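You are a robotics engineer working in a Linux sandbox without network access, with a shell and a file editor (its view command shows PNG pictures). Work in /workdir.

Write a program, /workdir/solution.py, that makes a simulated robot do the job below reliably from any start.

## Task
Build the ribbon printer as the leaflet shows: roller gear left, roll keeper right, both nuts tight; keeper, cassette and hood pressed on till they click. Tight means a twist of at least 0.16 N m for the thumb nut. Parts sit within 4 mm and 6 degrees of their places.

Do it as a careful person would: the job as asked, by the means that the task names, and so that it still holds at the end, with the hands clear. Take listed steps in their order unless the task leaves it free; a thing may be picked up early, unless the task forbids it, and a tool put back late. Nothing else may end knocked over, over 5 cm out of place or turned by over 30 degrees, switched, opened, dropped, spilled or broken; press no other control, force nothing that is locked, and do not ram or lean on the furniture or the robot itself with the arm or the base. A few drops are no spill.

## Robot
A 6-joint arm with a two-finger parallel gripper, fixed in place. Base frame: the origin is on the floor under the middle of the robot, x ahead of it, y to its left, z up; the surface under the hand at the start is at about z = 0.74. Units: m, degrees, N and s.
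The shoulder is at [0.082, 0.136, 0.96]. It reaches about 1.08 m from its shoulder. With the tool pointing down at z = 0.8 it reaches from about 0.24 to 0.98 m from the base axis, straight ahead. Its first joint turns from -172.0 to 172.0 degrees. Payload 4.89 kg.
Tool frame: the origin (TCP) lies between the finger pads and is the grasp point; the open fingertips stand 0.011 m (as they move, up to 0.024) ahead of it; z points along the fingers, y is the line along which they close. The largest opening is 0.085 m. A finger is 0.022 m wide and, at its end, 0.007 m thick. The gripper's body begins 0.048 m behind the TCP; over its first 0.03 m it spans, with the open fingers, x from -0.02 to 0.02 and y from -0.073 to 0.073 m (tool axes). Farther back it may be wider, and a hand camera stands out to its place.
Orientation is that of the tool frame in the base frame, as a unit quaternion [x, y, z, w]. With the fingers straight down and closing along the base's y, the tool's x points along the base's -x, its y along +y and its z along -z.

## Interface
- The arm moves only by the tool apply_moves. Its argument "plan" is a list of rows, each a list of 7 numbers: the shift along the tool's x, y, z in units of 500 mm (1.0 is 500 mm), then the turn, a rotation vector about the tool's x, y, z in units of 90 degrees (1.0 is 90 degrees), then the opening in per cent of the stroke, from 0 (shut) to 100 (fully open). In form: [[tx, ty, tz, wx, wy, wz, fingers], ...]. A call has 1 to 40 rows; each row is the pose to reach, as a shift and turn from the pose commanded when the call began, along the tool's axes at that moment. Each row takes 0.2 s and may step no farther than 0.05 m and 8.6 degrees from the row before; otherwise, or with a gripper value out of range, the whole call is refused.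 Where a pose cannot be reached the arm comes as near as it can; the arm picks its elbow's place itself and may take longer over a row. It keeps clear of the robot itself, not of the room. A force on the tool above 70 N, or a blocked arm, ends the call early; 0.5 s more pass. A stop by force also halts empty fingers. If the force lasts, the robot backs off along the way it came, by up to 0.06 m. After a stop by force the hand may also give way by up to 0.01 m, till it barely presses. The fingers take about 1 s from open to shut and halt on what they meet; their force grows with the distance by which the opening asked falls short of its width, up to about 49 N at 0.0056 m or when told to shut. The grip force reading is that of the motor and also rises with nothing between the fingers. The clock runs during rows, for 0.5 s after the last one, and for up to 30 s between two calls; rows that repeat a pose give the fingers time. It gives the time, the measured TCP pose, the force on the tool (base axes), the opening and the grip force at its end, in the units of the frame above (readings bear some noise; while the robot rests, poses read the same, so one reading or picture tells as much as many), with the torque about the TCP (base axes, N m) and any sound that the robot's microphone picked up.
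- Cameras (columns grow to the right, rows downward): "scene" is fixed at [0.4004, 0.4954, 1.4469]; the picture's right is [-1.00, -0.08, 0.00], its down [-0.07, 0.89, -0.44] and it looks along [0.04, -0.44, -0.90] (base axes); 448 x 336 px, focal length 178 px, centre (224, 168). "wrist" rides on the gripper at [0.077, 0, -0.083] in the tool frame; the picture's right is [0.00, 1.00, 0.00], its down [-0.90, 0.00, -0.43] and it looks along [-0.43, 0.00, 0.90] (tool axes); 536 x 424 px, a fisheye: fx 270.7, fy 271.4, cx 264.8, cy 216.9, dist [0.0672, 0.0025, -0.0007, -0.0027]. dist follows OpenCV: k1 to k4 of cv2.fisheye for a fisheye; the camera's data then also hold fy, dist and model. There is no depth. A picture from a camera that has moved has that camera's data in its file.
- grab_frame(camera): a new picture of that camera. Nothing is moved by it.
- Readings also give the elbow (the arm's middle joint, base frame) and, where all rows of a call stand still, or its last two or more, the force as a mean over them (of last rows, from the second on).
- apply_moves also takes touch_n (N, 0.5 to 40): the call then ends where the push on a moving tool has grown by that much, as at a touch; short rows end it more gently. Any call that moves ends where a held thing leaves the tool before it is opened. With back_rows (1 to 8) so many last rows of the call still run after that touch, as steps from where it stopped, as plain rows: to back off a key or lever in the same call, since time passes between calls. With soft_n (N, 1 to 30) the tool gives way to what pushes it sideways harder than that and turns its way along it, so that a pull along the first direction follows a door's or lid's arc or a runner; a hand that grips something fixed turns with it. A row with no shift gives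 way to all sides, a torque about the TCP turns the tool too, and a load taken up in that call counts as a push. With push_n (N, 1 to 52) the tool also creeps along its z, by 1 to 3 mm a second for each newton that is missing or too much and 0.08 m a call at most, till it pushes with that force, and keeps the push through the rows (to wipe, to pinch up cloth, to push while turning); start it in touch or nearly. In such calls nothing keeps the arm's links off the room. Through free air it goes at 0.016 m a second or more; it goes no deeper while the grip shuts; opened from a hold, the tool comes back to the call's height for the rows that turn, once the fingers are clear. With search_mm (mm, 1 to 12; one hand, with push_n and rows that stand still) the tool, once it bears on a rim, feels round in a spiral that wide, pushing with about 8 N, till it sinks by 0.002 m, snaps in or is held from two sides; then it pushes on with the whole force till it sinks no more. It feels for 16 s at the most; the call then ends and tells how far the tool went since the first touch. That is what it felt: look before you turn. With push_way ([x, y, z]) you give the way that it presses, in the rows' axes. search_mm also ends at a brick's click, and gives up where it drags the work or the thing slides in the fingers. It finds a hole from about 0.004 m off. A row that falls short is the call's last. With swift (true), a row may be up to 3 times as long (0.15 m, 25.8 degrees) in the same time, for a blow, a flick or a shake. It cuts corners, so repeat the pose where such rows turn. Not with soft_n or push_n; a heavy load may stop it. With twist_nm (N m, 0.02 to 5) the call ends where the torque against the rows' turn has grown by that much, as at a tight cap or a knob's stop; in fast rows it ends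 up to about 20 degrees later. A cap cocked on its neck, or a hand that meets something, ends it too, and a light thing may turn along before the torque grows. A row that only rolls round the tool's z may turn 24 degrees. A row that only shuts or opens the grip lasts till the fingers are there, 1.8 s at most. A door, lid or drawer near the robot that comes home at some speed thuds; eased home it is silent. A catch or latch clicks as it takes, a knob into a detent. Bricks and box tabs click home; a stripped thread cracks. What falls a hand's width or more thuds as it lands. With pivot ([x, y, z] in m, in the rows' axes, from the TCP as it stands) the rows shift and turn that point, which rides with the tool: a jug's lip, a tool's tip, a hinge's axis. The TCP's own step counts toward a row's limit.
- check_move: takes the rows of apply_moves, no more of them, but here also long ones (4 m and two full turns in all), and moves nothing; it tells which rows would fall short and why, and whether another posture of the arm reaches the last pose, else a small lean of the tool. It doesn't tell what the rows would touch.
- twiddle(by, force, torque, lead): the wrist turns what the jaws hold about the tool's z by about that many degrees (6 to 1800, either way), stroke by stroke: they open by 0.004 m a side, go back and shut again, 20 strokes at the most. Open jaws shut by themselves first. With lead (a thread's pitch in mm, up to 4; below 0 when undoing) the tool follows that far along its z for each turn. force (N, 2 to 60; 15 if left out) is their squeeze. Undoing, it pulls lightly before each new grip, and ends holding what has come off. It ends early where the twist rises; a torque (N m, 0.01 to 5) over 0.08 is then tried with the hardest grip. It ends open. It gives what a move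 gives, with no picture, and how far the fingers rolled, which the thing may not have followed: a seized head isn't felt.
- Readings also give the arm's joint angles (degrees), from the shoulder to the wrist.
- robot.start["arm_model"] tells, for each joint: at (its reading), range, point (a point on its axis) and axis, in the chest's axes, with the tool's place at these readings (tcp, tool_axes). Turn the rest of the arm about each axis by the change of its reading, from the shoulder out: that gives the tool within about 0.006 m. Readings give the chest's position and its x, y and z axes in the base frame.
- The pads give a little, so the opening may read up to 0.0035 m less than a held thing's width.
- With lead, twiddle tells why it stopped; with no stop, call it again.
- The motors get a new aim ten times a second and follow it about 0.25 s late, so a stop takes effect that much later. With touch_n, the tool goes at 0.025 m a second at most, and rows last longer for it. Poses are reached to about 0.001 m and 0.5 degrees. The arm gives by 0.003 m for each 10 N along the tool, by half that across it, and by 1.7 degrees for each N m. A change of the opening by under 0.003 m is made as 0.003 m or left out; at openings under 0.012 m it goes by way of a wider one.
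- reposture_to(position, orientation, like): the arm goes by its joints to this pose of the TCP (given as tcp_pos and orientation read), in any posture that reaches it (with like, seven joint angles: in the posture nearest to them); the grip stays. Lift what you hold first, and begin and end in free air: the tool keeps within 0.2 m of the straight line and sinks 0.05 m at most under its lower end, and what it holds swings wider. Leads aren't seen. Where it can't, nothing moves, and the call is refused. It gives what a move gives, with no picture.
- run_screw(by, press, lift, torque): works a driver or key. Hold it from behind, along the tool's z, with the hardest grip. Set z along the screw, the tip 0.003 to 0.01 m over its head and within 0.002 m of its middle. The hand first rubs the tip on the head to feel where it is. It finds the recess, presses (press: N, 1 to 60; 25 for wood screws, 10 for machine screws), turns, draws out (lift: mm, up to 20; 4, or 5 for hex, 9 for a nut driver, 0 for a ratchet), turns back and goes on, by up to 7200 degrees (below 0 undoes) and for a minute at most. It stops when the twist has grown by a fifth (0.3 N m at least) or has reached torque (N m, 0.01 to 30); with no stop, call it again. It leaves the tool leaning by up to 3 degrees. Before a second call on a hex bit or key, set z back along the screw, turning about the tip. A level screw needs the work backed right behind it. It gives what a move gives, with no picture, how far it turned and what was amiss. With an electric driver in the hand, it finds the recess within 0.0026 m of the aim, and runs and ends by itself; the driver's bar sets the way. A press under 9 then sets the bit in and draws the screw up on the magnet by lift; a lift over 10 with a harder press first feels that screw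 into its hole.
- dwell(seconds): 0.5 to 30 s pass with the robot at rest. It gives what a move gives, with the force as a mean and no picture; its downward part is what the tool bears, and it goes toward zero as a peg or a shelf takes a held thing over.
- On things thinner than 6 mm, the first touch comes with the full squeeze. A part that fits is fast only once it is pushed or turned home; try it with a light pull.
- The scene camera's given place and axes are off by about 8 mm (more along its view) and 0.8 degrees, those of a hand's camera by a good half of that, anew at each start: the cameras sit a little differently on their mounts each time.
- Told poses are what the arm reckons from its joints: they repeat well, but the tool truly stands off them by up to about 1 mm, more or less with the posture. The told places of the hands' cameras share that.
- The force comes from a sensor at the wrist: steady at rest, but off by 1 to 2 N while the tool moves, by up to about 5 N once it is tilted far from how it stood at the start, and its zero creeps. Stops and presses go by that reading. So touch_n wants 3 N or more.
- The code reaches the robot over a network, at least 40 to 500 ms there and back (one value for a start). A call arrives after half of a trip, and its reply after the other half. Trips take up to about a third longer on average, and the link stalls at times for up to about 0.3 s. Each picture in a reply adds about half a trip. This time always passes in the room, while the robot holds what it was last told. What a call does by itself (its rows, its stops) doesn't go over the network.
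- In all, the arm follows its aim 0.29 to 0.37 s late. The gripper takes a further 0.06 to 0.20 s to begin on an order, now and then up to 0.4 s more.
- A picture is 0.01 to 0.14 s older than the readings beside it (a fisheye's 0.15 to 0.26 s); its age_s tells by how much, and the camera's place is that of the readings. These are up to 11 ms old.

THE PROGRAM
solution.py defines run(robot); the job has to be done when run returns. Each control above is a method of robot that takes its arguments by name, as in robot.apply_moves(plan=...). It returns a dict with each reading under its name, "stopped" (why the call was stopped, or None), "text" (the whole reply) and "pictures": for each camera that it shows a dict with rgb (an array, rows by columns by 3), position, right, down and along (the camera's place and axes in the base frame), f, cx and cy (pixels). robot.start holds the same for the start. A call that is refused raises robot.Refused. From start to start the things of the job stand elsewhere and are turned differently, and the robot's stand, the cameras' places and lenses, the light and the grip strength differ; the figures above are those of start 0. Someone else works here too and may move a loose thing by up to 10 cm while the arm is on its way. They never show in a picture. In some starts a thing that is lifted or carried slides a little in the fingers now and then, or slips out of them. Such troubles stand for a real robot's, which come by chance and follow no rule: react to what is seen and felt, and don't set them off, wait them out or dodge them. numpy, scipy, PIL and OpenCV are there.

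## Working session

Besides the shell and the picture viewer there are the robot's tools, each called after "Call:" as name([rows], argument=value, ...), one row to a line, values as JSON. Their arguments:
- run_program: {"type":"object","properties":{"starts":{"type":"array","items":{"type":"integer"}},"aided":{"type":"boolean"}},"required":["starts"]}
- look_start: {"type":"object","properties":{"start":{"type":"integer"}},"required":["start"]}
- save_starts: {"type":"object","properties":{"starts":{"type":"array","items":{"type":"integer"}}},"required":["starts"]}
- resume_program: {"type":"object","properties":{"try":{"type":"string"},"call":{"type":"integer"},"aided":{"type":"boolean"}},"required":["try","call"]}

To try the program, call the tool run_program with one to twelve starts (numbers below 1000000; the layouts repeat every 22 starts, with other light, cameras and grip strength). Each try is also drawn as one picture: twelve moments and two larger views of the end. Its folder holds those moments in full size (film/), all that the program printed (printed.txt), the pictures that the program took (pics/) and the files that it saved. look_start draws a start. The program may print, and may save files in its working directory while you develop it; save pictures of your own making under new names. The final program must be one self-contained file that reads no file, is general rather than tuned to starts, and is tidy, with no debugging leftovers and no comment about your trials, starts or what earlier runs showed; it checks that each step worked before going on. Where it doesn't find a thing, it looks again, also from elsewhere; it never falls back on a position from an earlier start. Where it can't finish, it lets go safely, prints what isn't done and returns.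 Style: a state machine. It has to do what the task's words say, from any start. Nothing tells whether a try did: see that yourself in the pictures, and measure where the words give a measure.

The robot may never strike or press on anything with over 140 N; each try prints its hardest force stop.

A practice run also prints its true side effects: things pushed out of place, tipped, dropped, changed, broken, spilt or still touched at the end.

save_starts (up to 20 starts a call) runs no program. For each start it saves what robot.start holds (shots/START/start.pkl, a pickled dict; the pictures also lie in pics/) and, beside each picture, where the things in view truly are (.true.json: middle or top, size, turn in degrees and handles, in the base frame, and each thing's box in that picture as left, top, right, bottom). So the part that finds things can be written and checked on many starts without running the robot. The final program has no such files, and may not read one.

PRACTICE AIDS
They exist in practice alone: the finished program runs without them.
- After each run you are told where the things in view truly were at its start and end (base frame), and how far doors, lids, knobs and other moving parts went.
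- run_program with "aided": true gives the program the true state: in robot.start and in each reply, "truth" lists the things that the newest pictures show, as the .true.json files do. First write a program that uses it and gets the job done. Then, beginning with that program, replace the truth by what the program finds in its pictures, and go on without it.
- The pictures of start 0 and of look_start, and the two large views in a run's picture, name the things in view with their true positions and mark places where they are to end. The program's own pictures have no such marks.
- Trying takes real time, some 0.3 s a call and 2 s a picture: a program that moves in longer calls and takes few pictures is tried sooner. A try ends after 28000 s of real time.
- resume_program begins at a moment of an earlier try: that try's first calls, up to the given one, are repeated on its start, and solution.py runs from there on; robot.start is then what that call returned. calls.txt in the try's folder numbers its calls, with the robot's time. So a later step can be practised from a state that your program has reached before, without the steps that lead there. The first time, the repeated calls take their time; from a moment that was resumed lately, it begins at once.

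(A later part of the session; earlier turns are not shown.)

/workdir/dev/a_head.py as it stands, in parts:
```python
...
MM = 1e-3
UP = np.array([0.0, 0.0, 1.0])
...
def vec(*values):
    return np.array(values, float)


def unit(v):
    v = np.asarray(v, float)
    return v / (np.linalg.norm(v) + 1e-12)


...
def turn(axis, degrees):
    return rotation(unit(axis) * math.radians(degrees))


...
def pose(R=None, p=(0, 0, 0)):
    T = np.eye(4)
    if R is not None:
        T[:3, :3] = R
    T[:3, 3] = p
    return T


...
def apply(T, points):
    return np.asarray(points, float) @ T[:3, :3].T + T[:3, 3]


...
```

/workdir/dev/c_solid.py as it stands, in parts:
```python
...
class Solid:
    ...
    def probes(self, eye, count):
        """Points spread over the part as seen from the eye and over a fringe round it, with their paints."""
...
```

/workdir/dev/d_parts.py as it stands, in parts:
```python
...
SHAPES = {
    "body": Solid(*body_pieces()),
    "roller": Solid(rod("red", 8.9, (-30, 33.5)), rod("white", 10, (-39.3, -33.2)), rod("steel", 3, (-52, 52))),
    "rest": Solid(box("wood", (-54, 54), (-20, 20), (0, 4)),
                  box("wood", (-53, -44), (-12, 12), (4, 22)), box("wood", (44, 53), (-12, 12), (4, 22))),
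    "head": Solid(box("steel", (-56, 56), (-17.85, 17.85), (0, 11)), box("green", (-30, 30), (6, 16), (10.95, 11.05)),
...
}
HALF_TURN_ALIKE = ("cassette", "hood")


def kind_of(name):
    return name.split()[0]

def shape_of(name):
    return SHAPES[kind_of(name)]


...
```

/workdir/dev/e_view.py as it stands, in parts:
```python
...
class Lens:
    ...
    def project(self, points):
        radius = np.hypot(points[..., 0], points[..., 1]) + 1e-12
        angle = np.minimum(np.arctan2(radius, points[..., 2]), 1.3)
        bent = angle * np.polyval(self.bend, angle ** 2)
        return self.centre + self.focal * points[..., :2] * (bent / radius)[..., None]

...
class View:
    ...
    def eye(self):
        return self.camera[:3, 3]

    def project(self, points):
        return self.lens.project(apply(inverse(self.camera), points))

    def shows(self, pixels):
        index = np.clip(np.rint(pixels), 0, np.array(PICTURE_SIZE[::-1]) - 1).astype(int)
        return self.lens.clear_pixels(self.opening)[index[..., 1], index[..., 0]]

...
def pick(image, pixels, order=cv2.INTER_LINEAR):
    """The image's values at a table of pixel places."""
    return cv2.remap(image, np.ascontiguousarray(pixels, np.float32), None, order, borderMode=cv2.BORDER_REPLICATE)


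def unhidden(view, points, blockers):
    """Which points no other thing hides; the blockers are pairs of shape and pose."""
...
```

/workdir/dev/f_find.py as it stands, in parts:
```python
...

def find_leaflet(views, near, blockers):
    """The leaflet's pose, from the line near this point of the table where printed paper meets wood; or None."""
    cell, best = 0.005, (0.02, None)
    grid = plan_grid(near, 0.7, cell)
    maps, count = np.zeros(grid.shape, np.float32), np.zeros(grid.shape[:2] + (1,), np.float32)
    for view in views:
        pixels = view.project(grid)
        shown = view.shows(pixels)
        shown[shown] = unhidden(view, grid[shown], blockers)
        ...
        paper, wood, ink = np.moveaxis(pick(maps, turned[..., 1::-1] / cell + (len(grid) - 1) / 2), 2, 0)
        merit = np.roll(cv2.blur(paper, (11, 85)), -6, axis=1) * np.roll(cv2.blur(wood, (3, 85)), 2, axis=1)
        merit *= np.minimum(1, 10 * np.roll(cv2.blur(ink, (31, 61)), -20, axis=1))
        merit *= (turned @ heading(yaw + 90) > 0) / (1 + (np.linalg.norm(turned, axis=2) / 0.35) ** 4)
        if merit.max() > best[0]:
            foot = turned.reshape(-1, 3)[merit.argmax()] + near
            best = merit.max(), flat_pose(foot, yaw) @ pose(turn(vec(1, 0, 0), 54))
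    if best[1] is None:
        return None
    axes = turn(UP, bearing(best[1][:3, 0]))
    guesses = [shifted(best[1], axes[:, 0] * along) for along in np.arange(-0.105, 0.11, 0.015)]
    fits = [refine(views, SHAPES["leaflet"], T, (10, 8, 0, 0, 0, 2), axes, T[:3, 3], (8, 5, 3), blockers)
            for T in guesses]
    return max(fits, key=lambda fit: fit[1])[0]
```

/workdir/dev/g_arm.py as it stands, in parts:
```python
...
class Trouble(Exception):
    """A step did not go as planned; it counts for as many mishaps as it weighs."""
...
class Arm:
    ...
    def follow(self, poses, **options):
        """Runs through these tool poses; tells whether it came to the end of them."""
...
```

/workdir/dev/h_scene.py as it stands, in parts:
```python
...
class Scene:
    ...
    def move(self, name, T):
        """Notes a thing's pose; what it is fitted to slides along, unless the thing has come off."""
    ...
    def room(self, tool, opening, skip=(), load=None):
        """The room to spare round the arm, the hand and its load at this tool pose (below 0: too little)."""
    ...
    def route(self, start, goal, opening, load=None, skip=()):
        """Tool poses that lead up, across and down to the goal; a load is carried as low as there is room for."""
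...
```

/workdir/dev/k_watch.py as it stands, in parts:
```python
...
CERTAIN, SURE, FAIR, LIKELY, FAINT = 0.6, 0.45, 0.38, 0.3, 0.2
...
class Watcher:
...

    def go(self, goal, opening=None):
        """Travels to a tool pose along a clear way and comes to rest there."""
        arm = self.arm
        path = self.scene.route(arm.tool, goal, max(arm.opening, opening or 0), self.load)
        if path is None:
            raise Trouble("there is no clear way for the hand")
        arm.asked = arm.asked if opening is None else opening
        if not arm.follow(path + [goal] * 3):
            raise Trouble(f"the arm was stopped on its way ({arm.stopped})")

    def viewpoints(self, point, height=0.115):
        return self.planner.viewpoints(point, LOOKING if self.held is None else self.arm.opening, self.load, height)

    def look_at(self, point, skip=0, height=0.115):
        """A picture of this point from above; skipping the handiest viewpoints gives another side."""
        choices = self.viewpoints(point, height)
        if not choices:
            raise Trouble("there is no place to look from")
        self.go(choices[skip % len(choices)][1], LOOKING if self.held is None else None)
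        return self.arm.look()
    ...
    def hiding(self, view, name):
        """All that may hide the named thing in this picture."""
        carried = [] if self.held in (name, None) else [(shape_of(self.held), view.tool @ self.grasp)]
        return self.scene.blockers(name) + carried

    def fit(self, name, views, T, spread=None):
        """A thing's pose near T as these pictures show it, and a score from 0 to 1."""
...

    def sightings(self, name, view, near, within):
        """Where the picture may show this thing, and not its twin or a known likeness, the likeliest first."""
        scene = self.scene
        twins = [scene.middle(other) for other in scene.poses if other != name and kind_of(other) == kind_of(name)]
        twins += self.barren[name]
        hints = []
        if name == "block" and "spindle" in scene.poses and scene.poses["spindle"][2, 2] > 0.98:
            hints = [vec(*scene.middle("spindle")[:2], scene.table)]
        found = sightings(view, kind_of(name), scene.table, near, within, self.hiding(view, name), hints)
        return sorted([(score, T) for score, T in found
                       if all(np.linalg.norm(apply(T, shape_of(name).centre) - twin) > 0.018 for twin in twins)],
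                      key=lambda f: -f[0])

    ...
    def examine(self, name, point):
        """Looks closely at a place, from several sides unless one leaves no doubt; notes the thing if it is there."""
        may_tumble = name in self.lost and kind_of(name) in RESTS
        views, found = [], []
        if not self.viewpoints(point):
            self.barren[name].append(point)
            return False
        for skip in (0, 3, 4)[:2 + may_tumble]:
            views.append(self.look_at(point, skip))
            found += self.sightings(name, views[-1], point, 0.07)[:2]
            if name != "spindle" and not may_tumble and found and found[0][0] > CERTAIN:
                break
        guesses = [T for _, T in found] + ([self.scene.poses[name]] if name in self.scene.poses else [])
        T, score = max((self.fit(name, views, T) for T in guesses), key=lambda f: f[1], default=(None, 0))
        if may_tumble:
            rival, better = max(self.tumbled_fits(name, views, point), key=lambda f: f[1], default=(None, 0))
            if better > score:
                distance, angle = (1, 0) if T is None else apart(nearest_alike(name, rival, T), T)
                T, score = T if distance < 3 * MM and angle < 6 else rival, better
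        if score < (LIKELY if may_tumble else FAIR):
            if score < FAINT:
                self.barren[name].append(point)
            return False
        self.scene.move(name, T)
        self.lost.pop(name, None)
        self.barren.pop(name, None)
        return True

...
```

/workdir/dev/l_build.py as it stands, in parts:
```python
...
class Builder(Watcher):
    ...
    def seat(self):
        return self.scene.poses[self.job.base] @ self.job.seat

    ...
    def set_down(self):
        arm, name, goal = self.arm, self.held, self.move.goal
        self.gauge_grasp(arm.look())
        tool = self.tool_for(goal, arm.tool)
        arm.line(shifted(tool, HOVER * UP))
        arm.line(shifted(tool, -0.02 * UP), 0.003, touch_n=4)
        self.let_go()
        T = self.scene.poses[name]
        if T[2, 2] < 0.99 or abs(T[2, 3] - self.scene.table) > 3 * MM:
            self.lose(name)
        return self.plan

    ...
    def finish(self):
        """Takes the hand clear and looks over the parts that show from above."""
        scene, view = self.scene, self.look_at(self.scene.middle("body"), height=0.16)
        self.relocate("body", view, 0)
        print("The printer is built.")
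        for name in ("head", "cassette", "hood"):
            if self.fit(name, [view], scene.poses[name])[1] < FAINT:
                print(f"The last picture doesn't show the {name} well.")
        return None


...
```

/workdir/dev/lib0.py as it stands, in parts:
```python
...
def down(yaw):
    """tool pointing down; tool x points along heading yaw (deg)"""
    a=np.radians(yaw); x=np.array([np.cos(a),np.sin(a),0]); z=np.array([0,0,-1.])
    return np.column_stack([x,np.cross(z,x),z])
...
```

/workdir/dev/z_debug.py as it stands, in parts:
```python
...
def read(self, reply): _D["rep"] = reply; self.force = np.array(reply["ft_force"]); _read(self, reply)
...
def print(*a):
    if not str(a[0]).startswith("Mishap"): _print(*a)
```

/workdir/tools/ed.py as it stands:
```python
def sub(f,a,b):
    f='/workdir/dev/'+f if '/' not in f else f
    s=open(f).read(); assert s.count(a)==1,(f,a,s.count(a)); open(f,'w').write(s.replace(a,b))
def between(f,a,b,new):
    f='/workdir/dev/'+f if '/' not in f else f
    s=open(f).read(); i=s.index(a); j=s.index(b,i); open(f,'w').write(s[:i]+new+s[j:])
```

```bash
cd /workdir && cp -r dev old/dev_032 && cat > /tmp/e.py <<'EOF'
exec(open('/workdir/tools/ed.py').read())
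sub('d_parts.py','''HALF_TURN_ALIKE = ("cassette", "hood")
''','''HALF_TURN_ALIKE = ("cassette", "hood")
# Parts with the same outline in several poses: the paints of and round the mark on top, and the turns between them.
MARKS = {"cassette": (("hub", "blue"), [turn(vec(1, 0, 0), angle) for angle in (0, 90, 180, 270)]),
         "head": (("green", "steel"), [np.eye(3)] + [turn(axis, 180) for axis in np.eye(3)])}
''')
sub('f_find.py','''def find_leaflet(''','''def mark_shown(view, name, T, blockers):
    """From -1 to 1: how plainly the picture shows the mark on the part's top, or its lack, at this pose."""
    points, paints = SHAPES[name].probes(UP, 24)
    points = apply(T, points)
    pixels = view.project(points[None])
    seen = view.shows(pixels)[0] & unhidden(view, points, blockers)
    hues = [pick(view.tones, pixels)[0, seen & (paints == paint), 1:] for paint in MARKS[name][0]]
    if min(map(len, hues)) < 10:
        return 0.0
    contrast = np.linalg.norm(np.median(hues[0], axis=0) - np.median(hues[1], axis=0))
    return max(0.0, unit(view.eye - points.mean(axis=0)) @ T[:3, 2]) * min(1.0, contrast / 0.09 - 1)


def find_leaflet(''')
between('k_watch.py','    def go(self','    def viewpoints','''    def go(self, goal, opening=None):
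        """Travels to a tool pose along a clear way and comes to rest there; the fingers move once they have room."""
        arm, scene = self.arm, self.scene
        path = scene.route(arm.tool, goal, max(arm.opening, opening or 0), self.load)
        if path is None:
            raise Trouble("there is no clear way for the hand")

        def cramped(tool):
            return opening is not None and abs(opening - arm.opening) > 3 * MM \\
                and any(scene.room(tool, width) < 6 * MM for width in np.linspace(arm.opening, opening, 5))

        waiting = len(list(itertools.takewhile(cramped, [arm.tool] + path)))
        under_way = arm.follow(path[:waiting])
        if under_way and opening is not None:
            arm.asked = opening
        if not (under_way and arm.follow(path[waiting:] + [goal] * 3)):
            raise Trouble(f"the arm was stopped on its way ({arm.stopped})")

''')
sub('k_watch.py','''    def sightings(self, name, view, near, within):''','''    def by_mark(self, name, views, T):
        """Of the poses with this outline, the one that the part's mark bears out; else as noted, else face down."""
        if name not in MARKS or T is None:
            return T
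        centre, blockers = shape_of(name).centre, self.hiding(views[-1], name)
        noted = self.scene.poses[name][:3, 2] if name in self.scene.poses else -UP

        def merit(option):
            evidence = sum(mark_shown(view, name, option, blockers) for view in views)
            return evidence + 0.04 * (option[:3, 2] @ noted > 0.8) + 0.01 * (option[2, 2] < -0.8)

        return max((T @ pose(R, centre - R @ centre) for R in MARKS[name][1]), key=merit)

    def sightings(self, name, view, near, within):''')
sub('k_watch.py','''self.hiding(view, name), hints)
''','''self.hiding(view, name), hints)
        if name in scene.poses and scene.poses[name][2, 2] < 0.9:
            found = [(score, self.by_mark(name, [view], T)) for score, T in found]
''')
sub('k_watch.py','''            if better > score:
''','''            T, rival = self.by_mark(name, views, T), self.by_mark(name, views, rival)
            if better > score:
''')
sub('l_build.py','''        if T[2, 2] < 0.99 or abs(T[2, 3] - self.scene.table) > 3 * MM:''','''        if self.move.hold.use == "turn" or T[2, 2] < 0.99 or abs(T[2, 3] - self.scene.table) > 3 * MM:''')
between('l_build.py','''        print("The printer is built.")''','''        return None


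def run''','''        print("All steps are done.")
        for name in ("head", "cassette", "hood"):
            if self.fit(name, [view], scene.poses[name])[1] < FAINT:
                print(f"The last picture doesn't show the {name} in its seat.")
''')
EOF
python /tmp/e.py && tools/build.sh && grep -n "printer is built" -r tools dev | head; cat tools/sm.py tools/brief.sh; cat dev/z_debug.py
```

```text
import sys,glob,re
# sm.py RUN [starts]: one line per job with the notable numbers
for d in sorted(glob.glob(f'/workdir/runs/{sys.argv[1]}_*'),key=lambda d:int(d.split('start')[-1])):
    if len(sys.argv)>2 and d.split('start')[-1] not in sys.argv[2].split(','): continue
    print('==',d.split('/')[-1]); state=part=None; row=[]; look=0
    def flush():
        global row
        if row: print('  ',part,' '.join(row))
        row=[]
    for l in open(d+'/log.txt'):
        l=l.rstrip()
        if l.startswith('END'): flush(); print('  ',l[:l.index(']')+1]); break
        if not l.startswith(' '):
            w=l.split(' ',1); 
            if w[0] in('Traceback',) or 'Error' in w[0]: row.append(l[:150]); continue
            if len(w)<2: continue
            if w[1]!=part: flush(); part=w[1]
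            state=w[0]; 
            if state not in 'survey calibrate feel_table take_stock plan reach take carry align insert regrip_nut tick_off tighten press release verify finish'.split(): row.append('<'+state+'>')
            continue
        t=l.split()
        if not t: continue
        if t[0]=='look': look=t[1]
        elif t[0]=='fit':
            m=re.match(r'\s+fit (.*) (\d\.\d+) \[(.*?)\]\[(.*?)\]',l); n,s=m[1],float(m[2]); dd=sum(float(x)**2 for x in m[3].split())**.5; a=sum(float(x)**2 for x in m[4].split())**.5
            if state not in('calibrate','take_stock','plan','take') and (s<0.3 or dd>3): row.append(f'{state[:3]}[{look}]:{n}={s:.2f}/{dd:.1f}mm')
        elif t[0]=='grasp':
            m=re.findall(r'\[(.*?)\]',l); dd=sum(float(x)**2 for x in m[0].split())**.5; a=sum(float(x)**2 for x in m[1].split())**.5
            if t[1]!='True' or dd>2 or a>3: row.append(f'G[{look}]{"" if t[1]=="True" else "LOST"}{dd:.1f}mm/{a:.1f}')
        elif t[0]=='above': row.append(f'{state[:3]}={t[2]}')
        elif t[0]=='cost':
            if float(t[1])>5 or t[-1]!='True': row.append(f'cost{t[1]}/lean{t[3]}'+('' if t[-1]=='True' else '/'+t[4]+t[5]))
        elif t[0]=='cpu':
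            if float(t[1])>15 and state!='survey': row.append(f'cpu-{state}{t[1]}')
        elif t[0]=='table': row.append(' '.join(t))
        elif t[0]=='NOTE': row.append('{'+' '.join(t[1:])+'}')
        elif re.match(r'\d+s$',t[0]):
            if 'stopped' in l and 'TOUCH' not in l: row.append('STOP:'+l[l.index('stopped'):][:70])
            elif 'TOUCH' in l and state not in('insert','feel_table','set_down'): row.append(f'touch-{state}')
            if 'search_mm' in l: row.append('SPIRAL')
            h=re.search(r"\['.*?'\]",l)
            if h: row.append(h[0].replace("'",''))
            if t[1]=='twidd': row.append('tw'+re.search(r"rolled': ([-\d]+)",l)[1]+('*' if 'rose' in l else ''))
    else: flush()
#!/bin/bash
# only the unusual lines of a run
python /workdir/tools/sm.py "$@" | sed -E 's/ins=[-0-9.]+ ?//g; s/tw[0-9]+\*? //g; s/tig=[-0-9.]+//; s/\[snap\] pre=[-0-9.]+//; s/table [0-9.]+ seat//; s/cost[0-9.]+\/lean[0-9]+\/[0-9]+ ?//g; s/STOP:stopped in row [0-9]+: //g; s/\{!! ([0-9]+) the arm was stopped on its way \(.*left the tool[^}]*\}/{DROP \1}/; s/it sank and bears again, or is held from two sides +//g; s/\{ex [0-9]+ True up\[[^]]*\] z(4[89]|5[0-9]) flat 0\.[6-9][0-9] free 0.00\}//' | grep -vE '^   [a-z]+( [12])? *$' | grep -v "END.*left \[\]" | cut -c1-420


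# ======== debug layer (development only)
import os, time, pickle, traceback
np.set_printoptions(suppress=True, linewidth=200)
_LOG = open("log.txt", "w"); os.makedirs("looks", exist_ok=True)
_D = dict(n=0, t=0.0, b=None, view=None, raw=[], truth={}, calls=0)
def log(*a): _LOG.write(" ".join(map(str, a)) + "\n"); _LOG.flush()
def _r(v, k=1): return "[" + " ".join(f"{x:.{k}f}" for x in np.ravel(v)) + "]"
def _rel(A, B):
    D = inverse(A) @ B; return _r(D[:3, 3] * 1000, 2) + _r(np.degrees(rotvec_of(D[:3, :3])), 1)
def _flush():
    v, b = _D["view"], _D["b"]
    if v is None or b is None: return
    _D["view"] = None
    im = cv2.resize(np.clip(255 * (np.maximum(v.rgb, 0) / 255.) ** 0.8, 0, 255).astype(np.uint8)[..., ::-1], None, fx=2, fy=2, interpolation=cv2.INTER_CUBIC)
    items = [(n, T, (0, 0, 255)) for n, T in b.scene.poses.items()] + ([(b.held, v.tool @ b.grasp, (0, 255, 255))] if b.held else [])
    for n, T, c in items:
        sh = shape_of(n); eye = apply(inverse(T), v.eye)
        if np.linalg.norm(eye - sh.centre) > 0.7: continue
        P = apply(T, sh.edges(eye, max(1 * MM, min(sh.radius / 8, np.linalg.norm(eye - sh.centre) / 50)))[0]); P = P[unhidden(v, P, b.hiding(v, n))]
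        for u in (v.project(P) + 0.5) * 2 - 0.5: cv2.circle(im, (int(u[0] * 16), int(u[1] * 16)), 10, c, -1, cv2.LINE_AA, 4)
    cv2.imwrite(f"looks/{_D['n']:03d}.jpg", im, [1, 88])
class _Guard(BaseException): pass
_call = Arm.call
def call(self, control, **kw):
    if _D["rep"]["t"] > GUARD[0]: raise _Guard("guard: time")
    _flush(); T0 = self.tool; h = len(self.heard); out = _call(self, control, **kw); _D["calls"] += 1
    o = {k: (v if not isinstance(v, list) else _r(v, 2)) for k, v in kw.items() if k != "plan"}; rep = _D["rep"]
    log(f"   {rep['t']:.0f}s", control[:5], len(kw.get("plan", [])), o or "", "d", _r((self.tool - T0)[:3, 3] * 1000), f"z{(self.tool[2, 3] - 0.74) * 1000:.1f}", *(("F", _r(self.force), "M", _r(rep["wrist_torque"], 2)) if o or self.stopped or np.linalg.norm(self.force) > 5 else ()), f"w{self.opening * 1000:.1f}/{rep['gripper_force']:.0f}",
        (self.stopped or "").split(';')[0][:110].replace('the force on the tool changed by as much as was asked','TOUCH'), self.heard[h:] or "", {k: v for k, v in rep.items() if k not in _KEYS and not k.startswith('stopped')} or "")
    return out
Arm.call = call
_KEYS = {"stopped", "text", "t", "tcp_pos", "orientation", "ft_force", "wrist_torque", "gripper_width", "gripper_force", "joint angles", "elbow", "chest position", "chest axes", "pictures", "truth", "heard", "mean force", "joints allow a turn about the tool's z of"}
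_read = Arm._read
def read(self, reply): _D["rep"] = reply; self.force = np.array(reply["ft_force"]); _read(self, reply)
Arm._read = read
class _Spy:
    def __init__(s, robot): s.r = robot
    def __getattr__(s, k): return getattr(s.r, k)
    def grab_frame(s, **kw):
        o = s.r.grab_frame(**kw); _D["pic"] = o["pictures"]["wrist"]; _D["truth"] = o.get("truth") or []; return o
_look = Arm.look
def look(self):
    _flush(); v = _look(self); _D["n"] += 1; _D["view"] = v; b = _D["b"]; p = dict(_D["pic"]); p["rgb"] = cv2.imencode(".png", p["rgb"])[1]
    pickle.dump(dict(pic=p, w=self.opening, fix=self.lens.fix, poses=dict(b.scene.poses), held=b.held, grasp=b.grasp, table=b.scene.table, truth=_D["truth"]), open(f"looks/{_D['n']:03d}.pkl", "wb"))
    log("   look", _D["n"]); return v
Arm.look = look
_fit = Watcher.fit
def fit(self, name, views, T, *a, **k):
    F, s = _fit(self, name, views, T, *a, **k)
    _D.setdefault("best", []).append((s, bool(a)))
    if not _D.get("quiet"): log(f"     fit {name} {s:.2f}", _rel(T, F))
    return F, s
Watcher.fit = fit
_sweep = Watcher.sweep
def sweep(self, names, radius):
    v, sc = _sweep(self, names, radius); log("     NOTE sweep", len(v), *[f"{k}={x:.2f}" for k, x in sc.items() if x < 0.5]); return v, sc
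Watcher.sweep = sweep
_search = Watcher.search
def search(self, name): log("     NOTE search", name, _D["n"]); _search(self, name); log("     NOTE found", _D["n"])
Watcher.search = search
_examine = Watcher.examine
def examine(self, name, point):
    _D["quiet"] = True; _D["best"] = []; ok = _examine(self, name, point); _D["quiet"] = False
    T = self.scene.poses.get(name); best = sorted(_D["best"], key=lambda f: -f[0])
    log(f"     NOTE ex {_D['n']} {ok}", *([f"up{_r(T[2, :3], 2)} z{(self.scene.middle(name)[2] - self.scene.table) * 1000:.0f}"] if ok else []), f"flat {max([s for s, k in best if not k], default=0):.2f} free {max([s for s, k in best if k], default=0):.2f}"); return ok
Watcher.examine = examine
_glance = Watcher.glance
def glance(self, view, name, *a):
    P = dict(self.scene.poses); _D["quiet"] = True; _glance(self, view, name, *a); _D["quiet"] = False
    for k in P:
        if apart(P[k], self.scene.poses[k])[0] > 0.0025: log("     NOTE glance", k, _D["n"], _rel(P[k], self.scene.poses[k]))
Watcher.glance = glance
_ti = Trouble.__init__
def ti(self, m, weight=1):
    _ti(self, m, weight); log("     NOTE !!", _D["n"], m); _D["troubles"] = _D.get("troubles", 0) + (weight if not m.startswith("DROP") else 0)
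    if _D["troubles"] >= GUARD[1]: raise _Guard("guard: troubles")
GUARD = [2600, 12]
Trouble.__init__ = ti
_gauge = Watcher.gauge_grasp
def gauge(self, view, **k):
    G = self.grasp; ok = _gauge(self, view, **k); D = self.grasp @ inverse(G)
    log(f"     grasp {ok}", _r((apply(self.grasp, shape_of(self.held).centre) - apply(G, shape_of(self.held).centre)) * 1000, 2), _r(np.degrees(rotvec_of(D[:3, :3])))); return ok
Watcher.gauge_grasp = gauge
_TN = {'printer body': 'body', 'platen roller': 'roller', 'print head': 'head', 'thumb nut': 'nut', 'ribbon cassette': 'cassette', 'spindle block': 'block', 'roll spindle': 'spindle', 'blank label roll': 'roll', 'roll keeper': 'keeper', 'roll hood': 'hood'}
def _truth(kinds):
    out = []; body = [t for t in _D["truth"] if t["name"] == "printer body"]
    for t in _D["truth"]:
        if _TN.get(t["name"]) in kinds:
            c = np.array(t["centre"]); y = t["yaw"]
            if body and np.linalg.norm(c - body[0]["centre"]) < 0.12: c = apply(inverse(flat_pose(np.array(body[0]["centre"]) - UP * 0.034, body[0]["yaw"])), c); y = wrap(y - body[0]["yaw"])
            out.append(f"{_TN[t['name']]} {_r(c * 1000, 0)} yaw {y:.0f} tilt {t['tilt']}")
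    return "; ".join(out)
def _wrap(name):
    f = getattr(Builder, name)
    def g(self, *a):
        _D["b"] = self; t0 = time.process_time(); job = self.todo[0] if self.todo else None
        log(f"{name} {job.part if job else ''}", *a)
        try: r = f(self, *a); _flush()
        except (ArithmeticError, LookupError, ValueError, TypeError, AttributeError, NameError, cv2.error): log("     NOTE BUG", traceback.format_exc().replace("\n", "|")[-500:]); print("BUG"); raise
        if name == "tighten": log(f"     above seat {((self.arm.tool - self.seat @ NUT_GRIP)[2, 3] - 0.035) * 1000:.1f}")
        if name in ("insert", "press") and self.held: log(f"     above seat {self.above_seat * 1000:.1f}")
        if name == "plan" and r == self.reach: log(f"     cost {self.move.cost:.1f} lean {lean_of(self.move.pick):.0f}/{lean_of(self.move.place):.0f} {self.move.hold.use} up{self.move.goal[2, 2]:.1f} open {self.move.opening * 1000:.0f} final {self.final}")
        if name == "feel_table": log("     table", round(self.scene.table, 4), "seat", _r(self.arm.lens.seat[:3, 3] * 1000))
        if name == "verify" and _D["truth"]: log("     TRUTH", _truth((kind_of(job.part),) if job.part != "reel" else ("spindle", "roll", "keeper")))
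        if time.process_time() - t0 > 4: log(f"     cpu {time.process_time() - t0:.0f}")
        return r
    g.__name__ = name; setattr(Builder, name, g)
for _n, _f in list(vars(Builder).items()):
    if callable(_f) and _n in STATES: _wrap(_n)
def run(robot):
    b = Builder(_Spy(robot)); _D["b"] = b
    if ONLY: b.todo = [j for j in b.todo if j.part in ONLY]
    try: b.run()
    except (Exception, _Guard): log(traceback.format_exc()); print("CRASH", traceback.format_exc()[-300:])
    _flush(); log("END", _D["rep"]["t"], "left", [j.part for j in b.todo], _truth(set(_TN.values())))
import builtins; _print = builtins.print
def print(*a):
    if not str(a[0]).startswith("Mishap"): _print(*a)
```

Call:
run_program(starts=[419,421,422,423,424,425,426,427,428,429,430,431], aided=true)

```text
start 419: the program ran to its end; ended at 805 s after 205 calls; force stops 0; side effects: none; picture: runs/033_start419/film.png
truly, at the start (base frame, m): printer body middle [0.487, 0.653, 0.774], turned 9.0 degrees; roll spindle middle [0.295, 0.474, 0.792], turned 135.0 degrees; blank label roll middle [0.175, 0.783, 0.764], turned -39.0 degrees; platen roller middle [0.338, 0.595, 0.759], turned 23.0 degrees; print head middle [0.628, 0.461, 0.745], turned 142.0 degrees; roll keeper middle [0.203, 0.617, 0.747], turned 125.0 degrees; ribbon cassette middle [0.397, 0.486, 0.756], turned 17.0 degrees; roll hood middle [0.694, 0.63, 0.764], turned 153.0 degrees; thumb nut middle [0.76, 0.465, 0.747], turned -164.0 degrees; thumb nut middle [0.764, 0.516, 0.747], turned -41.0 degrees; roller rest middle [0.337, 0.595, 0.751], turned 23.0 degrees; spindle block middle [0.32, 0.71, 0.754], turned 0.0 degrees
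truly, at the end (base frame, m): printer body middle [0.486, 0.653, 0.774], turned 9.0 degrees; roll spindle middle [0.478, 0.7, 0.784], turned -81.0 degrees; blank label roll middle [0.478, 0.7, 0.783], turned -81.0 degrees; platen roller middle [0.497, 0.585, 0.771], turned 9.0 degrees; print head middle [0.499, 0.574, 0.79], turned 9.0 degrees; roll keeper middle [0.509, 0.705, 0.784], turned 99.0 degrees; ribbon cassette middle [0.491, 0.627, 0.764], turned 9.0 degrees; roll hood middle [0.479, 0.703, 0.81], turned -171.0 degrees; thumb nut middle [0.454, 0.559, 0.803], turned -179.0 degrees; thumb nut middle [0.547, 0.573, 0.803], turned -47.0 degrees; roller rest middle [0.337, 0.596, 0.751], turned 23.0 degrees; spindle block middle [0.32, 0.71, 0.754], turned 0.0 degrees; leaflet middle [0.47, 0.905, 0.873], turned 3.0 degrees; staple carton middle [0.76, 0.9, 0.755], turned -6.0 degrees; rubber band carton middle [0.81, 0.832, 0.753], turned -3.0 degrees
All steps are done.

start 421: the program ran to its end; ended at 1011 s after 260 calls; force stops 0; side effects: none; picture: runs/033_start421/film.png
truly, at the start (base frame, m): printer body middle [0.629, -0.074, 0.774], turned 84.0 degrees; roll spindle middle [0.878, 0.073, 0.77], turned -82.0 degrees; blank label roll middle [0.892, 0.223, 0.764], turned -178.0 degrees; platen roller middle [0.638, 0.078, 0.759], turned -111.0 degrees; print head middle [0.484, -0.234, 0.745], turned -132.0 degrees; roll keeper middle [0.685, 0.25, 0.747], turned 107.0 degrees; ribbon cassette middle [0.823, -0.405, 0.756], turned 166.0 degrees; roll hood middle [0.803, -0.224, 0.764], turned -89.0 degrees; thumb nut middle [0.651, -0.225, 0.747], turned 56.0 degrees; thumb nut middle [0.821, -0.324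, 0.747], turned 161.0 degrees; receipt wad middle [0.622, -0.54, 0.746], turned -92.0 degrees; roller rest middle [0.638, 0.077, 0.751], turned -111.0 degrees; receipt wad middle [0.707, -0.54, 0.746], turned -91.0 degrees
truly, at the end (base frame, m): printer body middle [0.629, -0.074, 0.774], turned 84.0 degrees; roll spindle middle [0.581, -0.069, 0.784], turned 174.0 degrees; blank label roll middle [0.581, -0.069, 0.783], turned -6.0 degrees; platen roller middle [0.697, -0.081, 0.771], turned 84.0 degrees; print head middle [0.709, -0.082, 0.79], turned 84.0 degrees; roll keeper middle [0.585, -0.037, 0.784], turned 174.0 degrees; ribbon cassette middle [0.655, -0.077, 0.764], turned -96.0 degrees; roll hood middle [0.579, -0.068, 0.81], turned -96.0 degrees; thumb nut middle [0.722, -0.036, 0.803], turned 51.0 degrees; thumb nut middle [0.712, -0.13, 0.803], turned 165.0 degrees; roller rest middle [0.638, 0.077, 0.751], turned -111.0 degrees; spindle block middle [0.76, 0.092, 0.754], turned -85.0 degrees; leaflet middle [1.015, -0.083, 0.873], turned -89.0 degrees
All steps are done.

start 422: the program ran to its end; ended at 804 s after 201 calls; force stops 0; side effects: none; picture: runs/033_start422/film.png
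truly, at the start (base frame, m): printer body middle [0.534, 0.627, 0.774], turned -2.0 degrees; roll spindle middle [0.245, 0.676, 0.792], turned 101.0 degrees; blank label roll middle [0.202, 0.491, 0.764], turned 138.0 degrees; platen roller middle [0.363, 0.534, 0.759], turned 35.0 degrees; print head middle [0.618, 0.376, 0.745], turned -83.0 degrees; roll keeper middle [0.212, 0.586, 0.747], turned -16.0 degrees; ribbon cassette middle [0.758, 0.514, 0.756], turned -93.0 degrees; roll hood middle [0.7, 0.664, 0.764], turned -5.0 degrees; thumb nut middle [0.677, 0.573, 0.747], turned -172.0 degrees; thumb nut middle [0.808, 0.557, 0.747], turned 23.0 degrees
truly, at the end (base frame, m): printer body middle [0.533, 0.627, 0.774], turned -2.0 degrees; roll spindle middle [0.535, 0.675, 0.784], turned 88.0 degrees; blank label roll middle [0.535, 0.675, 0.783], turned 88.0 degrees; platen roller middle [0.53, 0.558, 0.771], turned -2.0 degrees; print head middle [0.53, 0.547, 0.79], turned -2.0 degrees; roll keeper middle [0.567, 0.674, 0.784], turned 88.0 degrees; ribbon cassette middle [0.532, 0.601, 0.764], turned -2.0 degrees; roll hood middle [0.536, 0.677, 0.81], turned -2.0 degrees; thumb nut middle [0.577, 0.537, 0.803], turned 177.0 degrees; thumb nut middle [0.483, 0.541, 0.803], turned 37.0 degrees; spindle block middle [0.37, 0.66, 0.754], turned 0.0 degrees; leaflet middle [0.477, 0.855, 0.873], turned -1.0 degrees; roller rest middle [0.363, 0.534, 0.751], turned 35.0 degrees; staple carton middle [0.81, 0.85, 0.755], turned -6.0 degrees; rubber band carton middle [0.86, 0.782, 0.753], turned -3.0 degrees; ribbon carton middle [0.815, 0.93, 0.785], turned 3.0 degrees
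All steps are done.

start 423: the program ran to its end; ended at 877 s after 225 calls; force stops 0; side effects: none; picture: runs/033_start423/film.png
truly, at the start (base frame, m): printer body middle [0.824, -0.012, 0.774], turned -37.0 degrees; roll spindle middle [0.813, 0.246, 0.776], turned 79.0 degrees; blank label roll middle [0.731, 0.28, 0.764], turned -34.0 degrees; platen roller middle [0.632, 0.067, 0.759], turned -38.0 degrees; print head middle [0.588, -0.007, 0.745], turned 162.0 degrees; roll keeper middle [0.587, 0.217, 0.747], turned -140.0 degrees; ribbon cassette middle [1.066, -0.227, 0.756], turned -91.0 degrees; roll hood middle [0.961, -0.104, 0.764], turned -48.0 degrees; thumb nut middle [0.877, -0.257, 0.747], turned -63.0 degrees; thumb nut middle [0.663, -0.314, 0.747], turned 120.0 degrees
truly, at the end (base frame, m): printer body middle [0.823, -0.012, 0.774], turned -37.0 degrees; roll spindle middle [0.852, 0.026, 0.784], turned 53.0 degrees; blank label roll middle [0.852, 0.026, 0.783], turned -127.0 degrees; platen roller middle [0.782, -0.067, 0.771], turned -37.0 degrees; print head middle [0.775, -0.076, 0.79], turned -37.0 degrees; roll keeper middle [0.878, 0.007, 0.784], turned -127.0 degrees; ribbon cassette middle [0.807, -0.032, 0.764], turned -38.0 degrees; roll hood middle [0.853, 0.029, 0.81], turned -37.0 degrees; thumb nut middle [0.733, -0.054, 0.803], turned -59.0 degrees; thumb nut middle [0.808, -0.11, 0.803], turned 117.0 degrees; spindle block middle [0.769, 0.144, 0.754], turned -39.0 degrees; roller rest middle [0.632, 0.067, 0.751], turned -38.0 degrees; leaflet middle [1.034, 0.199, 0.873], turned -45.0 degrees; rubber band carton middle [1.196, -0.091, 0.753], turned -48.0 degrees; staple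 carton middle [1.209, -0.007, 0.755], turned -51.0 degrees
All steps are done.

start 424: the program ran to its end; ended at 794 s after 210 calls; force stops 0; side effects: none; picture: runs/033_start424/film.png
truly, at the start (base frame, m): printer body middle [0.573, 0.629, 0.774], turned -21.0 degrees; roll spindle middle [0.272, 0.653, 0.792], turned 82.0 degrees; blank label roll middle [0.294, 0.795, 0.764], turned -56.0 degrees; platen roller middle [0.398, 0.512, 0.759], turned -12.0 degrees; print head middle [0.599, 0.436, 0.745], turned 50.0 degrees; roll keeper middle [0.264, 0.55, 0.747], turned 171.0 degrees; ribbon cassette middle [0.77, 0.442, 0.756], turned 162.0 degrees; roll hood middle [0.851, 0.626, 0.764], turned -96.0 degrees; thumb nut middle [0.818, 0.513, 0.747], turned 166.0 degrees; roller rest middle [0.398, 0.513, 0.751], turned -12.0 degrees
truly, at the end (base frame, m): printer body middle [0.573, 0.628, 0.774], turned -21.0 degrees; roll spindle middle [0.589, 0.674, 0.784], turned 69.0 degrees; blank label roll middle [0.59, 0.674, 0.783], turned -110.0 degrees; platen roller middle [0.548, 0.565, 0.771], turned -21.0 degrees; print head middle [0.544, 0.554, 0.79], turned -21.0 degrees; roll keeper middle [0.619, 0.663, 0.784], turned 69.0 degrees; ribbon cassette middle [0.563, 0.604, 0.764], turned 159.0 degrees; roll hood middle [0.591, 0.676, 0.81], turned 159.0 degrees; thumb nut middle [0.497, 0.563, 0.803], turned -42.0 degrees; thumb nut middle [0.585, 0.53, 0.803], turned 170.0 degrees; spindle block middle [0.42, 0.66, 0.754], turned 0.0 degrees; leaflet middle [0.582, 0.866, 0.873], turned 0.0 degrees; roller rest middle [0.398, 0.513, 0.751], turned -12.0 degrees; staple carton middle [0.86, 0.85, 0.755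], turned -6.0 degrees; rubber band carton middle [0.91, 0.782, 0.753], turned -3.0 degrees; ribbon carton middle [0.865, 0.93, 0.785], turned 3.0 degrees
All steps are done.

start 425: the program ran to its end; ended at 858 s after 209 calls; force stops 0; side effects: none; picture: runs/033_start425/film.png
truly, at the start (base frame, m): printer body middle [0.528, 0.648, 0.774], turned -176.0 degrees; roll spindle middle [0.572, 0.437, 0.792], turned 126.0 degrees; blank label roll middle [0.259, 0.587, 0.764], turned 106.0 degrees; platen roller middle [0.355, 0.458, 0.759], turned -23.0 degrees; print head middle [0.666, 0.275, 0.745], turned -26.0 degrees; roll keeper middle [0.183, 0.493, 0.747], turned -7.0 degrees; ribbon cassette middle [0.843, 0.579, 0.756], turned 9.0 degrees; roll hood middle [0.738, 0.679, 0.764], turned 1.0 degrees; thumb nut middle [0.66, 0.446, 0.747], turned -14.0 degrees; thumb nut middle [0.802, 0.486, 0.747], turned -63.0 degrees; roller rest middle [0.356, 0.458, 0.751], turned -23.0 degrees
truly, at the end (base frame, m): printer body middle [0.528, 0.648, 0.774], turned -176.0 degrees; roll spindle middle [0.532, 0.6, 0.784], turned 94.0 degrees; blank label roll middle [0.532, 0.6, 0.783], turned 94.0 degrees; platen roller middle [0.523, 0.717, 0.771], turned -176.0 degrees; print head middle [0.523, 0.729, 0.79], turned -176.0 degrees; roll keeper middle [0.5, 0.598, 0.784], turned -86.0 degrees; ribbon cassette middle [0.526, 0.674, 0.764], turned 4.0 degrees; roll hood middle [0.531, 0.598, 0.81], turned 4.0 degrees; thumb nut middle [0.475, 0.733, 0.803], turned -12.0 degrees; thumb nut middle [0.569, 0.739, 0.803], turned -59.0 degrees; spindle block middle [0.37, 0.66, 0.754], turned 0.0 degrees; leaflet middle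 [0.53, 0.874, 0.873], turned 0.0 degrees; roller rest middle [0.356, 0.458, 0.751], turned -23.0 degrees; staple carton middle [0.81, 0.85, 0.755], turned -6.0 degrees; rubber band carton middle [0.86, 0.782, 0.753], turned -3.0 degrees; ribbon carton middle [0.815, 0.93, 0.785], turned 3.0 degrees
All steps are done.

start 426: the program ran to its end; ended at 848 s after 221 calls; force stops 0; side effects: none; picture: runs/033_start426/film.png
truly, at the start (base frame, m): printer body middle [0.646, 0.384, 0.774], turned 81.0 degrees; roll spindle middle [0.62, 0.655, 0.777], turned -16.0 degrees; blank label roll middle [0.374, 0.59, 0.764], turned -103.0 degrees; platen roller middle [0.428, 0.487, 0.759], turned 6.0 degrees; print head middle [0.895, 0.536, 0.745], turned 96.0 degrees; roll keeper middle [0.369, 0.373, 0.747], turned -7.0 degrees; ribbon cassette middle [0.916, 0.253, 0.756], turned 6.0 degrees; roll hood middle [0.751, 0.547, 0.764], turned -82.0 degrees
truly, at the end (base frame, m): printer body middle [0.646, 0.383, 0.774], turned 80.0 degrees; roll spindle middle [0.599, 0.391, 0.784], turned -10.0 degrees; blank label roll middle [0.6, 0.391, 0.783], turned -10.0 degrees; platen roller middle [0.714, 0.371, 0.771], turned 80.0 degrees; print head middle [0.726, 0.369, 0.79], turned 80.0 degrees; roll keeper middle [0.605, 0.422, 0.784], turned -10.0 degrees; ribbon cassette middle [0.672, 0.378, 0.764], turned -100.0 degrees; roll hood middle [0.597, 0.391, 0.81], turned -100.0 degrees; thumb nut middle [0.725, 0.322, 0.803], turned 13.0 degrees; thumb nut middle [0.741, 0.414, 0.803], turned 71.0 degrees; spindle block middle [0.588, 0.549, 0.754], turned 3.0 degrees; roller rest middle [0.428, 0.488, 0.751], turned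 6.0 degrees; leaflet middle [0.63, 0.774, 0.873], turned 0.0 degrees
All steps are done.

start 427: the program ran to its end; ended at 936 s after 235 calls; force stops 0; side effects: none; picture: runs/033_start427/film.png
truly, at the start (base frame, m): printer body middle [0.771, -0.306, 0.774], turned -95.0 degrees; roll spindle middle [0.715, -0.186, 0.792], turned 8.0 degrees; blank label roll middle [0.837, 0.004, 0.764], turned -86.0 degrees; platen roller middle [0.627, -0.092, 0.759], turned -100.0 degrees; print head middle [0.55, -0.243, 0.745], turned -124.0 degrees; roll keeper middle [0.68, 0.046, 0.747], turned -13.0 degrees; ribbon cassette middle [0.587, -0.499, 0.756], turned 154.0 degrees; roll hood middle [0.825, -0.474, 0.764], turned -77.0 degrees; thumb nut middle [0.589, -0.339, 0.747], turned 176.0 degrees; thumb nut middle [0.429, -0.475, 0.747], turned 25.0 degrees; roller rest middle [0.627, -0.092, 0.751], turned -100.0 degrees
truly, at the end (base frame, m): printer body middle [0.767, -0.304, 0.774], turned -95.0 degrees; roll spindle middle [0.816, -0.308, 0.784], turned -5.0 degrees; blank label roll middle [0.816, -0.309, 0.783], turned 175.0 degrees; platen roller middle [0.698, -0.298, 0.771], turned -95.0 degrees; print head middle [0.687, -0.296, 0.79], turned -95.0 degrees; roll keeper middle [0.813, -0.34, 0.784], turned 175.0 degrees; ribbon cassette middle [0.741, -0.301, 0.764], turned -95.0 degrees; roll hood middle [0.817, -0.308, 0.81], turned -95.0 degrees; thumb nut middle [0.684, -0.249, 0.803], turned 165.0 degrees; thumb nut middle [0.675, -0.342, 0.803], turned 16.0 degrees; spindle block middle [0.815, -0.12, 0.754], turned -98.0 degrees; leaflet middle [1.014, -0.227, 0.873], turned -88.0 degrees; roller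 rest middle [0.628, -0.092, 0.751], turned -100.0 degrees; staple carton middle [1.0, -0.56, 0.755], turned -96.0 degrees; rubber band carton middle [0.932, -0.61, 0.753], turned -93.0 degrees; ribbon carton middle [1.08, -0.565, 0.785], turned -87.0 degrees
All steps are done.

start 428: the program ran to its end; ended at 824 s after 202 calls; force stops 0; side effects: none; picture: runs/033_start428/film.png
truly, at the start (base frame, m): printer body middle [0.655, 0.451, 0.774], turned -12.0 degrees; roll spindle middle [0.525, 0.378, 0.792], turned 178.0 degrees; blank label roll middle [0.34, 0.52, 0.764], turned 150.0 degrees; platen roller middle [0.437, 0.287, 0.759], turned -1.0 degrees; print head middle [0.599, 0.274, 0.745], turned 20.0 degrees; roll keeper middle [0.378, 0.355, 0.747], turned -88.0 degrees; ribbon cassette middle [0.883, 0.198, 0.756], turned 40.0 degrees; roll hood middle [0.896, 0.431, 0.764], turned -2.0 degrees; thumb nut middle [0.776, 0.365, 0.747], turned -134.0 degrees; thumb nut middle [0.817, 0.183, 0.747], turned 40.0 degrees; roller rest middle [0.437, 0.287, 0.751], turned -1.0 degrees; spindle block middle [0.47, 0.51, 0.754], turned 0.0 degrees
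truly, at the end (base frame, m): printer body middle [0.654, 0.451, 0.774], turned -12.0 degrees; roll spindle middle [0.665, 0.498, 0.784], turned 78.0 degrees; blank label roll middle [0.665, 0.498, 0.783], turned 78.0 degrees; platen roller middle [0.639, 0.384, 0.771], turned -13.0 degrees; print head middle [0.637, 0.373, 0.79], turned -12.0 degrees; roll keeper middle [0.697, 0.491, 0.784], turned -102.0 degrees; ribbon cassette middle [0.649, 0.426, 0.764], turned 167.0 degrees; roll hood middle [0.665, 0.5, 0.81], turned -12.0 degrees; thumb nut middle [0.681, 0.355, 0.803], turned -146.0 degrees; thumb nut middle [0.589, 0.375, 0.803], turned 21.0 degrees; spindle block middle [0.47, 0.51, 0.754], turned 0.0 degrees; leaflet middle [0.632, 0.711, 0.873], turned 0.0 degrees; roller rest middle [0.437, 0.287, 0.751], turned -1.0 degrees; rubber band carton middle [0.96, 0.632, 0.753], turned -3.0 degrees; staple carton middle [0.91, 0.7, 0.755], turned -6.0 degrees
All steps are done.

start 429: the program ran to its end; ended at 808 s after 209 calls; force stops 0; side effects: none; picture: runs/033_start429/film.png
truly, at the start (base frame, m): printer body middle [0.386, 0.7, 0.774], turned 7.0 degrees; roll spindle middle [0.07, 0.471, 0.792], turned -172.0 degrees; blank label roll middle [0.109, 0.841, 0.764], turned -57.0 degrees; platen roller middle [0.297, 0.493, 0.759], turned 14.0 degrees; print head middle [0.426, 0.482, 0.745], turned 30.0 degrees; roll keeper middle [0.055, 0.724, 0.747], turned 152.0 degrees; ribbon cassette middle [0.542, 0.509, 0.756], turned -124.0 degrees; roll hood middle [0.623, 0.704, 0.764], turned -77.0 degrees; thumb nut middle [0.713, 0.566, 0.747], turned -80.0 degrees; thumb nut middle [0.647, 0.572, 0.747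], turned -13.0 degrees
truly, at the end (base frame, m): printer body middle [0.386, 0.699, 0.774], turned 7.0 degrees; roll spindle middle [0.379, 0.747, 0.784], turned 97.0 degrees; blank label roll middle [0.38, 0.747, 0.783], turned -83.0 degrees; platen roller middle [0.393, 0.631, 0.771], turned 7.0 degrees; print head middle [0.395, 0.62, 0.79], turned 7.0 degrees; roll keeper middle [0.411, 0.751, 0.784], turned 97.0 degrees; ribbon cassette middle [0.389, 0.674, 0.764], turned 7.0 degrees; roll hood middle [0.379, 0.75, 0.81], turned -173.0 degrees; thumb nut middle [0.35, 0.606, 0.803], turned -77.0 degrees; thumb nut middle [0.443, 0.618, 0.803], turned -28.0 degrees; leaflet middle [0.38, 0.924, 0.873], turned 0.0 degrees; spindle block middle [0.22, 0.71, 0.754], turned 0.0 degrees; roller rest middle [0.297, 0.493, 0.751], turned 14.0 degrees; staple carton middle [0.66, 0.9, 0.755], turned -6.0 degrees; rubber band carton middle [0.71, 0.832, 0.753], turned -3.0 degrees; ribbon carton middle [0.665, 0.98, 0.785], turned 3.0 degrees
All steps are done.

start 430: the program ran to its end; ended at 803 s after 205 calls; force stops 0; side effects: none; picture: runs/033_start430/film.png
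truly, at the start (base frame, m): printer body middle [0.6, 0.589, 0.774], turned 4.0 degrees; roll spindle middle [0.361, 0.783, 0.792], turned -94.0 degrees; blank label roll middle [0.361, 0.665, 0.764], turned 65.0 degrees; platen roller middle [0.455, 0.474, 0.759], turned 12.0 degrees; print head middle [0.856, 0.555, 0.745], turned 170.0 degrees; roll keeper middle [0.235, 0.569, 0.747], turned 18.0 degrees; ribbon cassette middle [0.754, 0.549, 0.756], turned 93.0 degrees; roll hood middle [0.788, 0.695, 0.764], turned 96.0 degrees
truly, at the end (base frame, m): printer body middle [0.6, 0.588, 0.774], turned 4.0 degrees; roll spindle middle [0.597, 0.636, 0.784], turned -86.0 degrees; blank label roll middle [0.597, 0.636, 0.783], turned 94.0 degrees; platen roller middle [0.604, 0.519, 0.771], turned 5.0 degrees; print head middle [0.605, 0.509, 0.79], turned 5.0 degrees; roll keeper middle [0.629, 0.638, 0.784], turned -86.0 degrees; ribbon cassette middle [0.602, 0.562, 0.764], turned -176.0 degrees; roll hood middle [0.596, 0.639, 0.81], turned -176.0 degrees; thumb nut middle [0.56, 0.497, 0.803], turned -95.0 degrees; thumb nut middle [0.654, 0.504, 0.803], turned -115.0 degrees; spindle block middle [0.469, 0.71, 0.754], turned 0.0 degrees; roller rest middle [0.455, 0.475, 0.751], turned 12.0 degrees; leaflet middle [0.63, 0.903, 0.873], turned 0.0 degrees
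All steps are done.

start 431: the program ran to its end; ended at 797 s after 205 calls; force stops 0; side effects: none; picture: runs/033_start431/film.png
truly, at the start (base frame, m): printer body middle [0.646, 0.561, 0.774], turned -99.0 degrees; roll spindle middle [0.523, 0.602, 0.779], turned 115.0 degrees; blank label roll middle [0.303, 0.602, 0.764], turned 125.0 degrees; platen roller middle [0.417, 0.402, 0.759], turned 22.0 degrees; print head middle [0.68, 0.382, 0.745], turned -94.0 degrees; roll keeper middle [0.284, 0.442, 0.747], turned 77.0 degrees; ribbon cassette middle [0.838, 0.476, 0.756], turned 81.0 degrees; roll hood middle [0.864, 0.601, 0.764], turned 176.0 degrees; thumb nut middle [0.79, 0.251, 0.747], turned -52.0 degrees; thumb nut middle [0.832, 0.309, 0.747], turned 156.0 degrees
truly, at the end (base frame, m): printer body middle [0.646, 0.561, 0.774], turned -99.0 degrees; roll spindle middle [0.694, 0.555, 0.784], turned 171.0 degrees; blank label roll middle [0.694, 0.554, 0.783], turned 171.0 degrees; platen roller middle [0.578, 0.572, 0.771], turned -99.0 degrees; print head middle [0.567, 0.573, 0.79], turned -99.0 degrees; roll keeper middle [0.689, 0.523, 0.784], turned 171.0 degrees; ribbon cassette middle [0.62, 0.565, 0.764], turned 81.0 degrees; roll hood middle [0.696, 0.553, 0.81], turned -99.0 degrees; thumb nut middle [0.552, 0.528, 0.803], turned -49.0 degrees; thumb nut middle [0.567, 0.621, 0.803], turned 163.0 degrees; spindle block middle [0.427, 0.563, 0.754], turned 12.0 degrees; leaflet middle [0.517, 0.798, 0.873], turned 6.0 degrees; roller rest middle [0.417, 0.402, 0.751], turned 22.0 degrees; rubber band carton middle [0.91, 0.732, 0.753], turned -3.0 degrees; staple carton middle [0.86, 0.8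, 0.755], turned -6.0 degrees; ribbon carton middle [0.865, 0.88, 0.785], turned 3.0 degrees
All steps are done.
```

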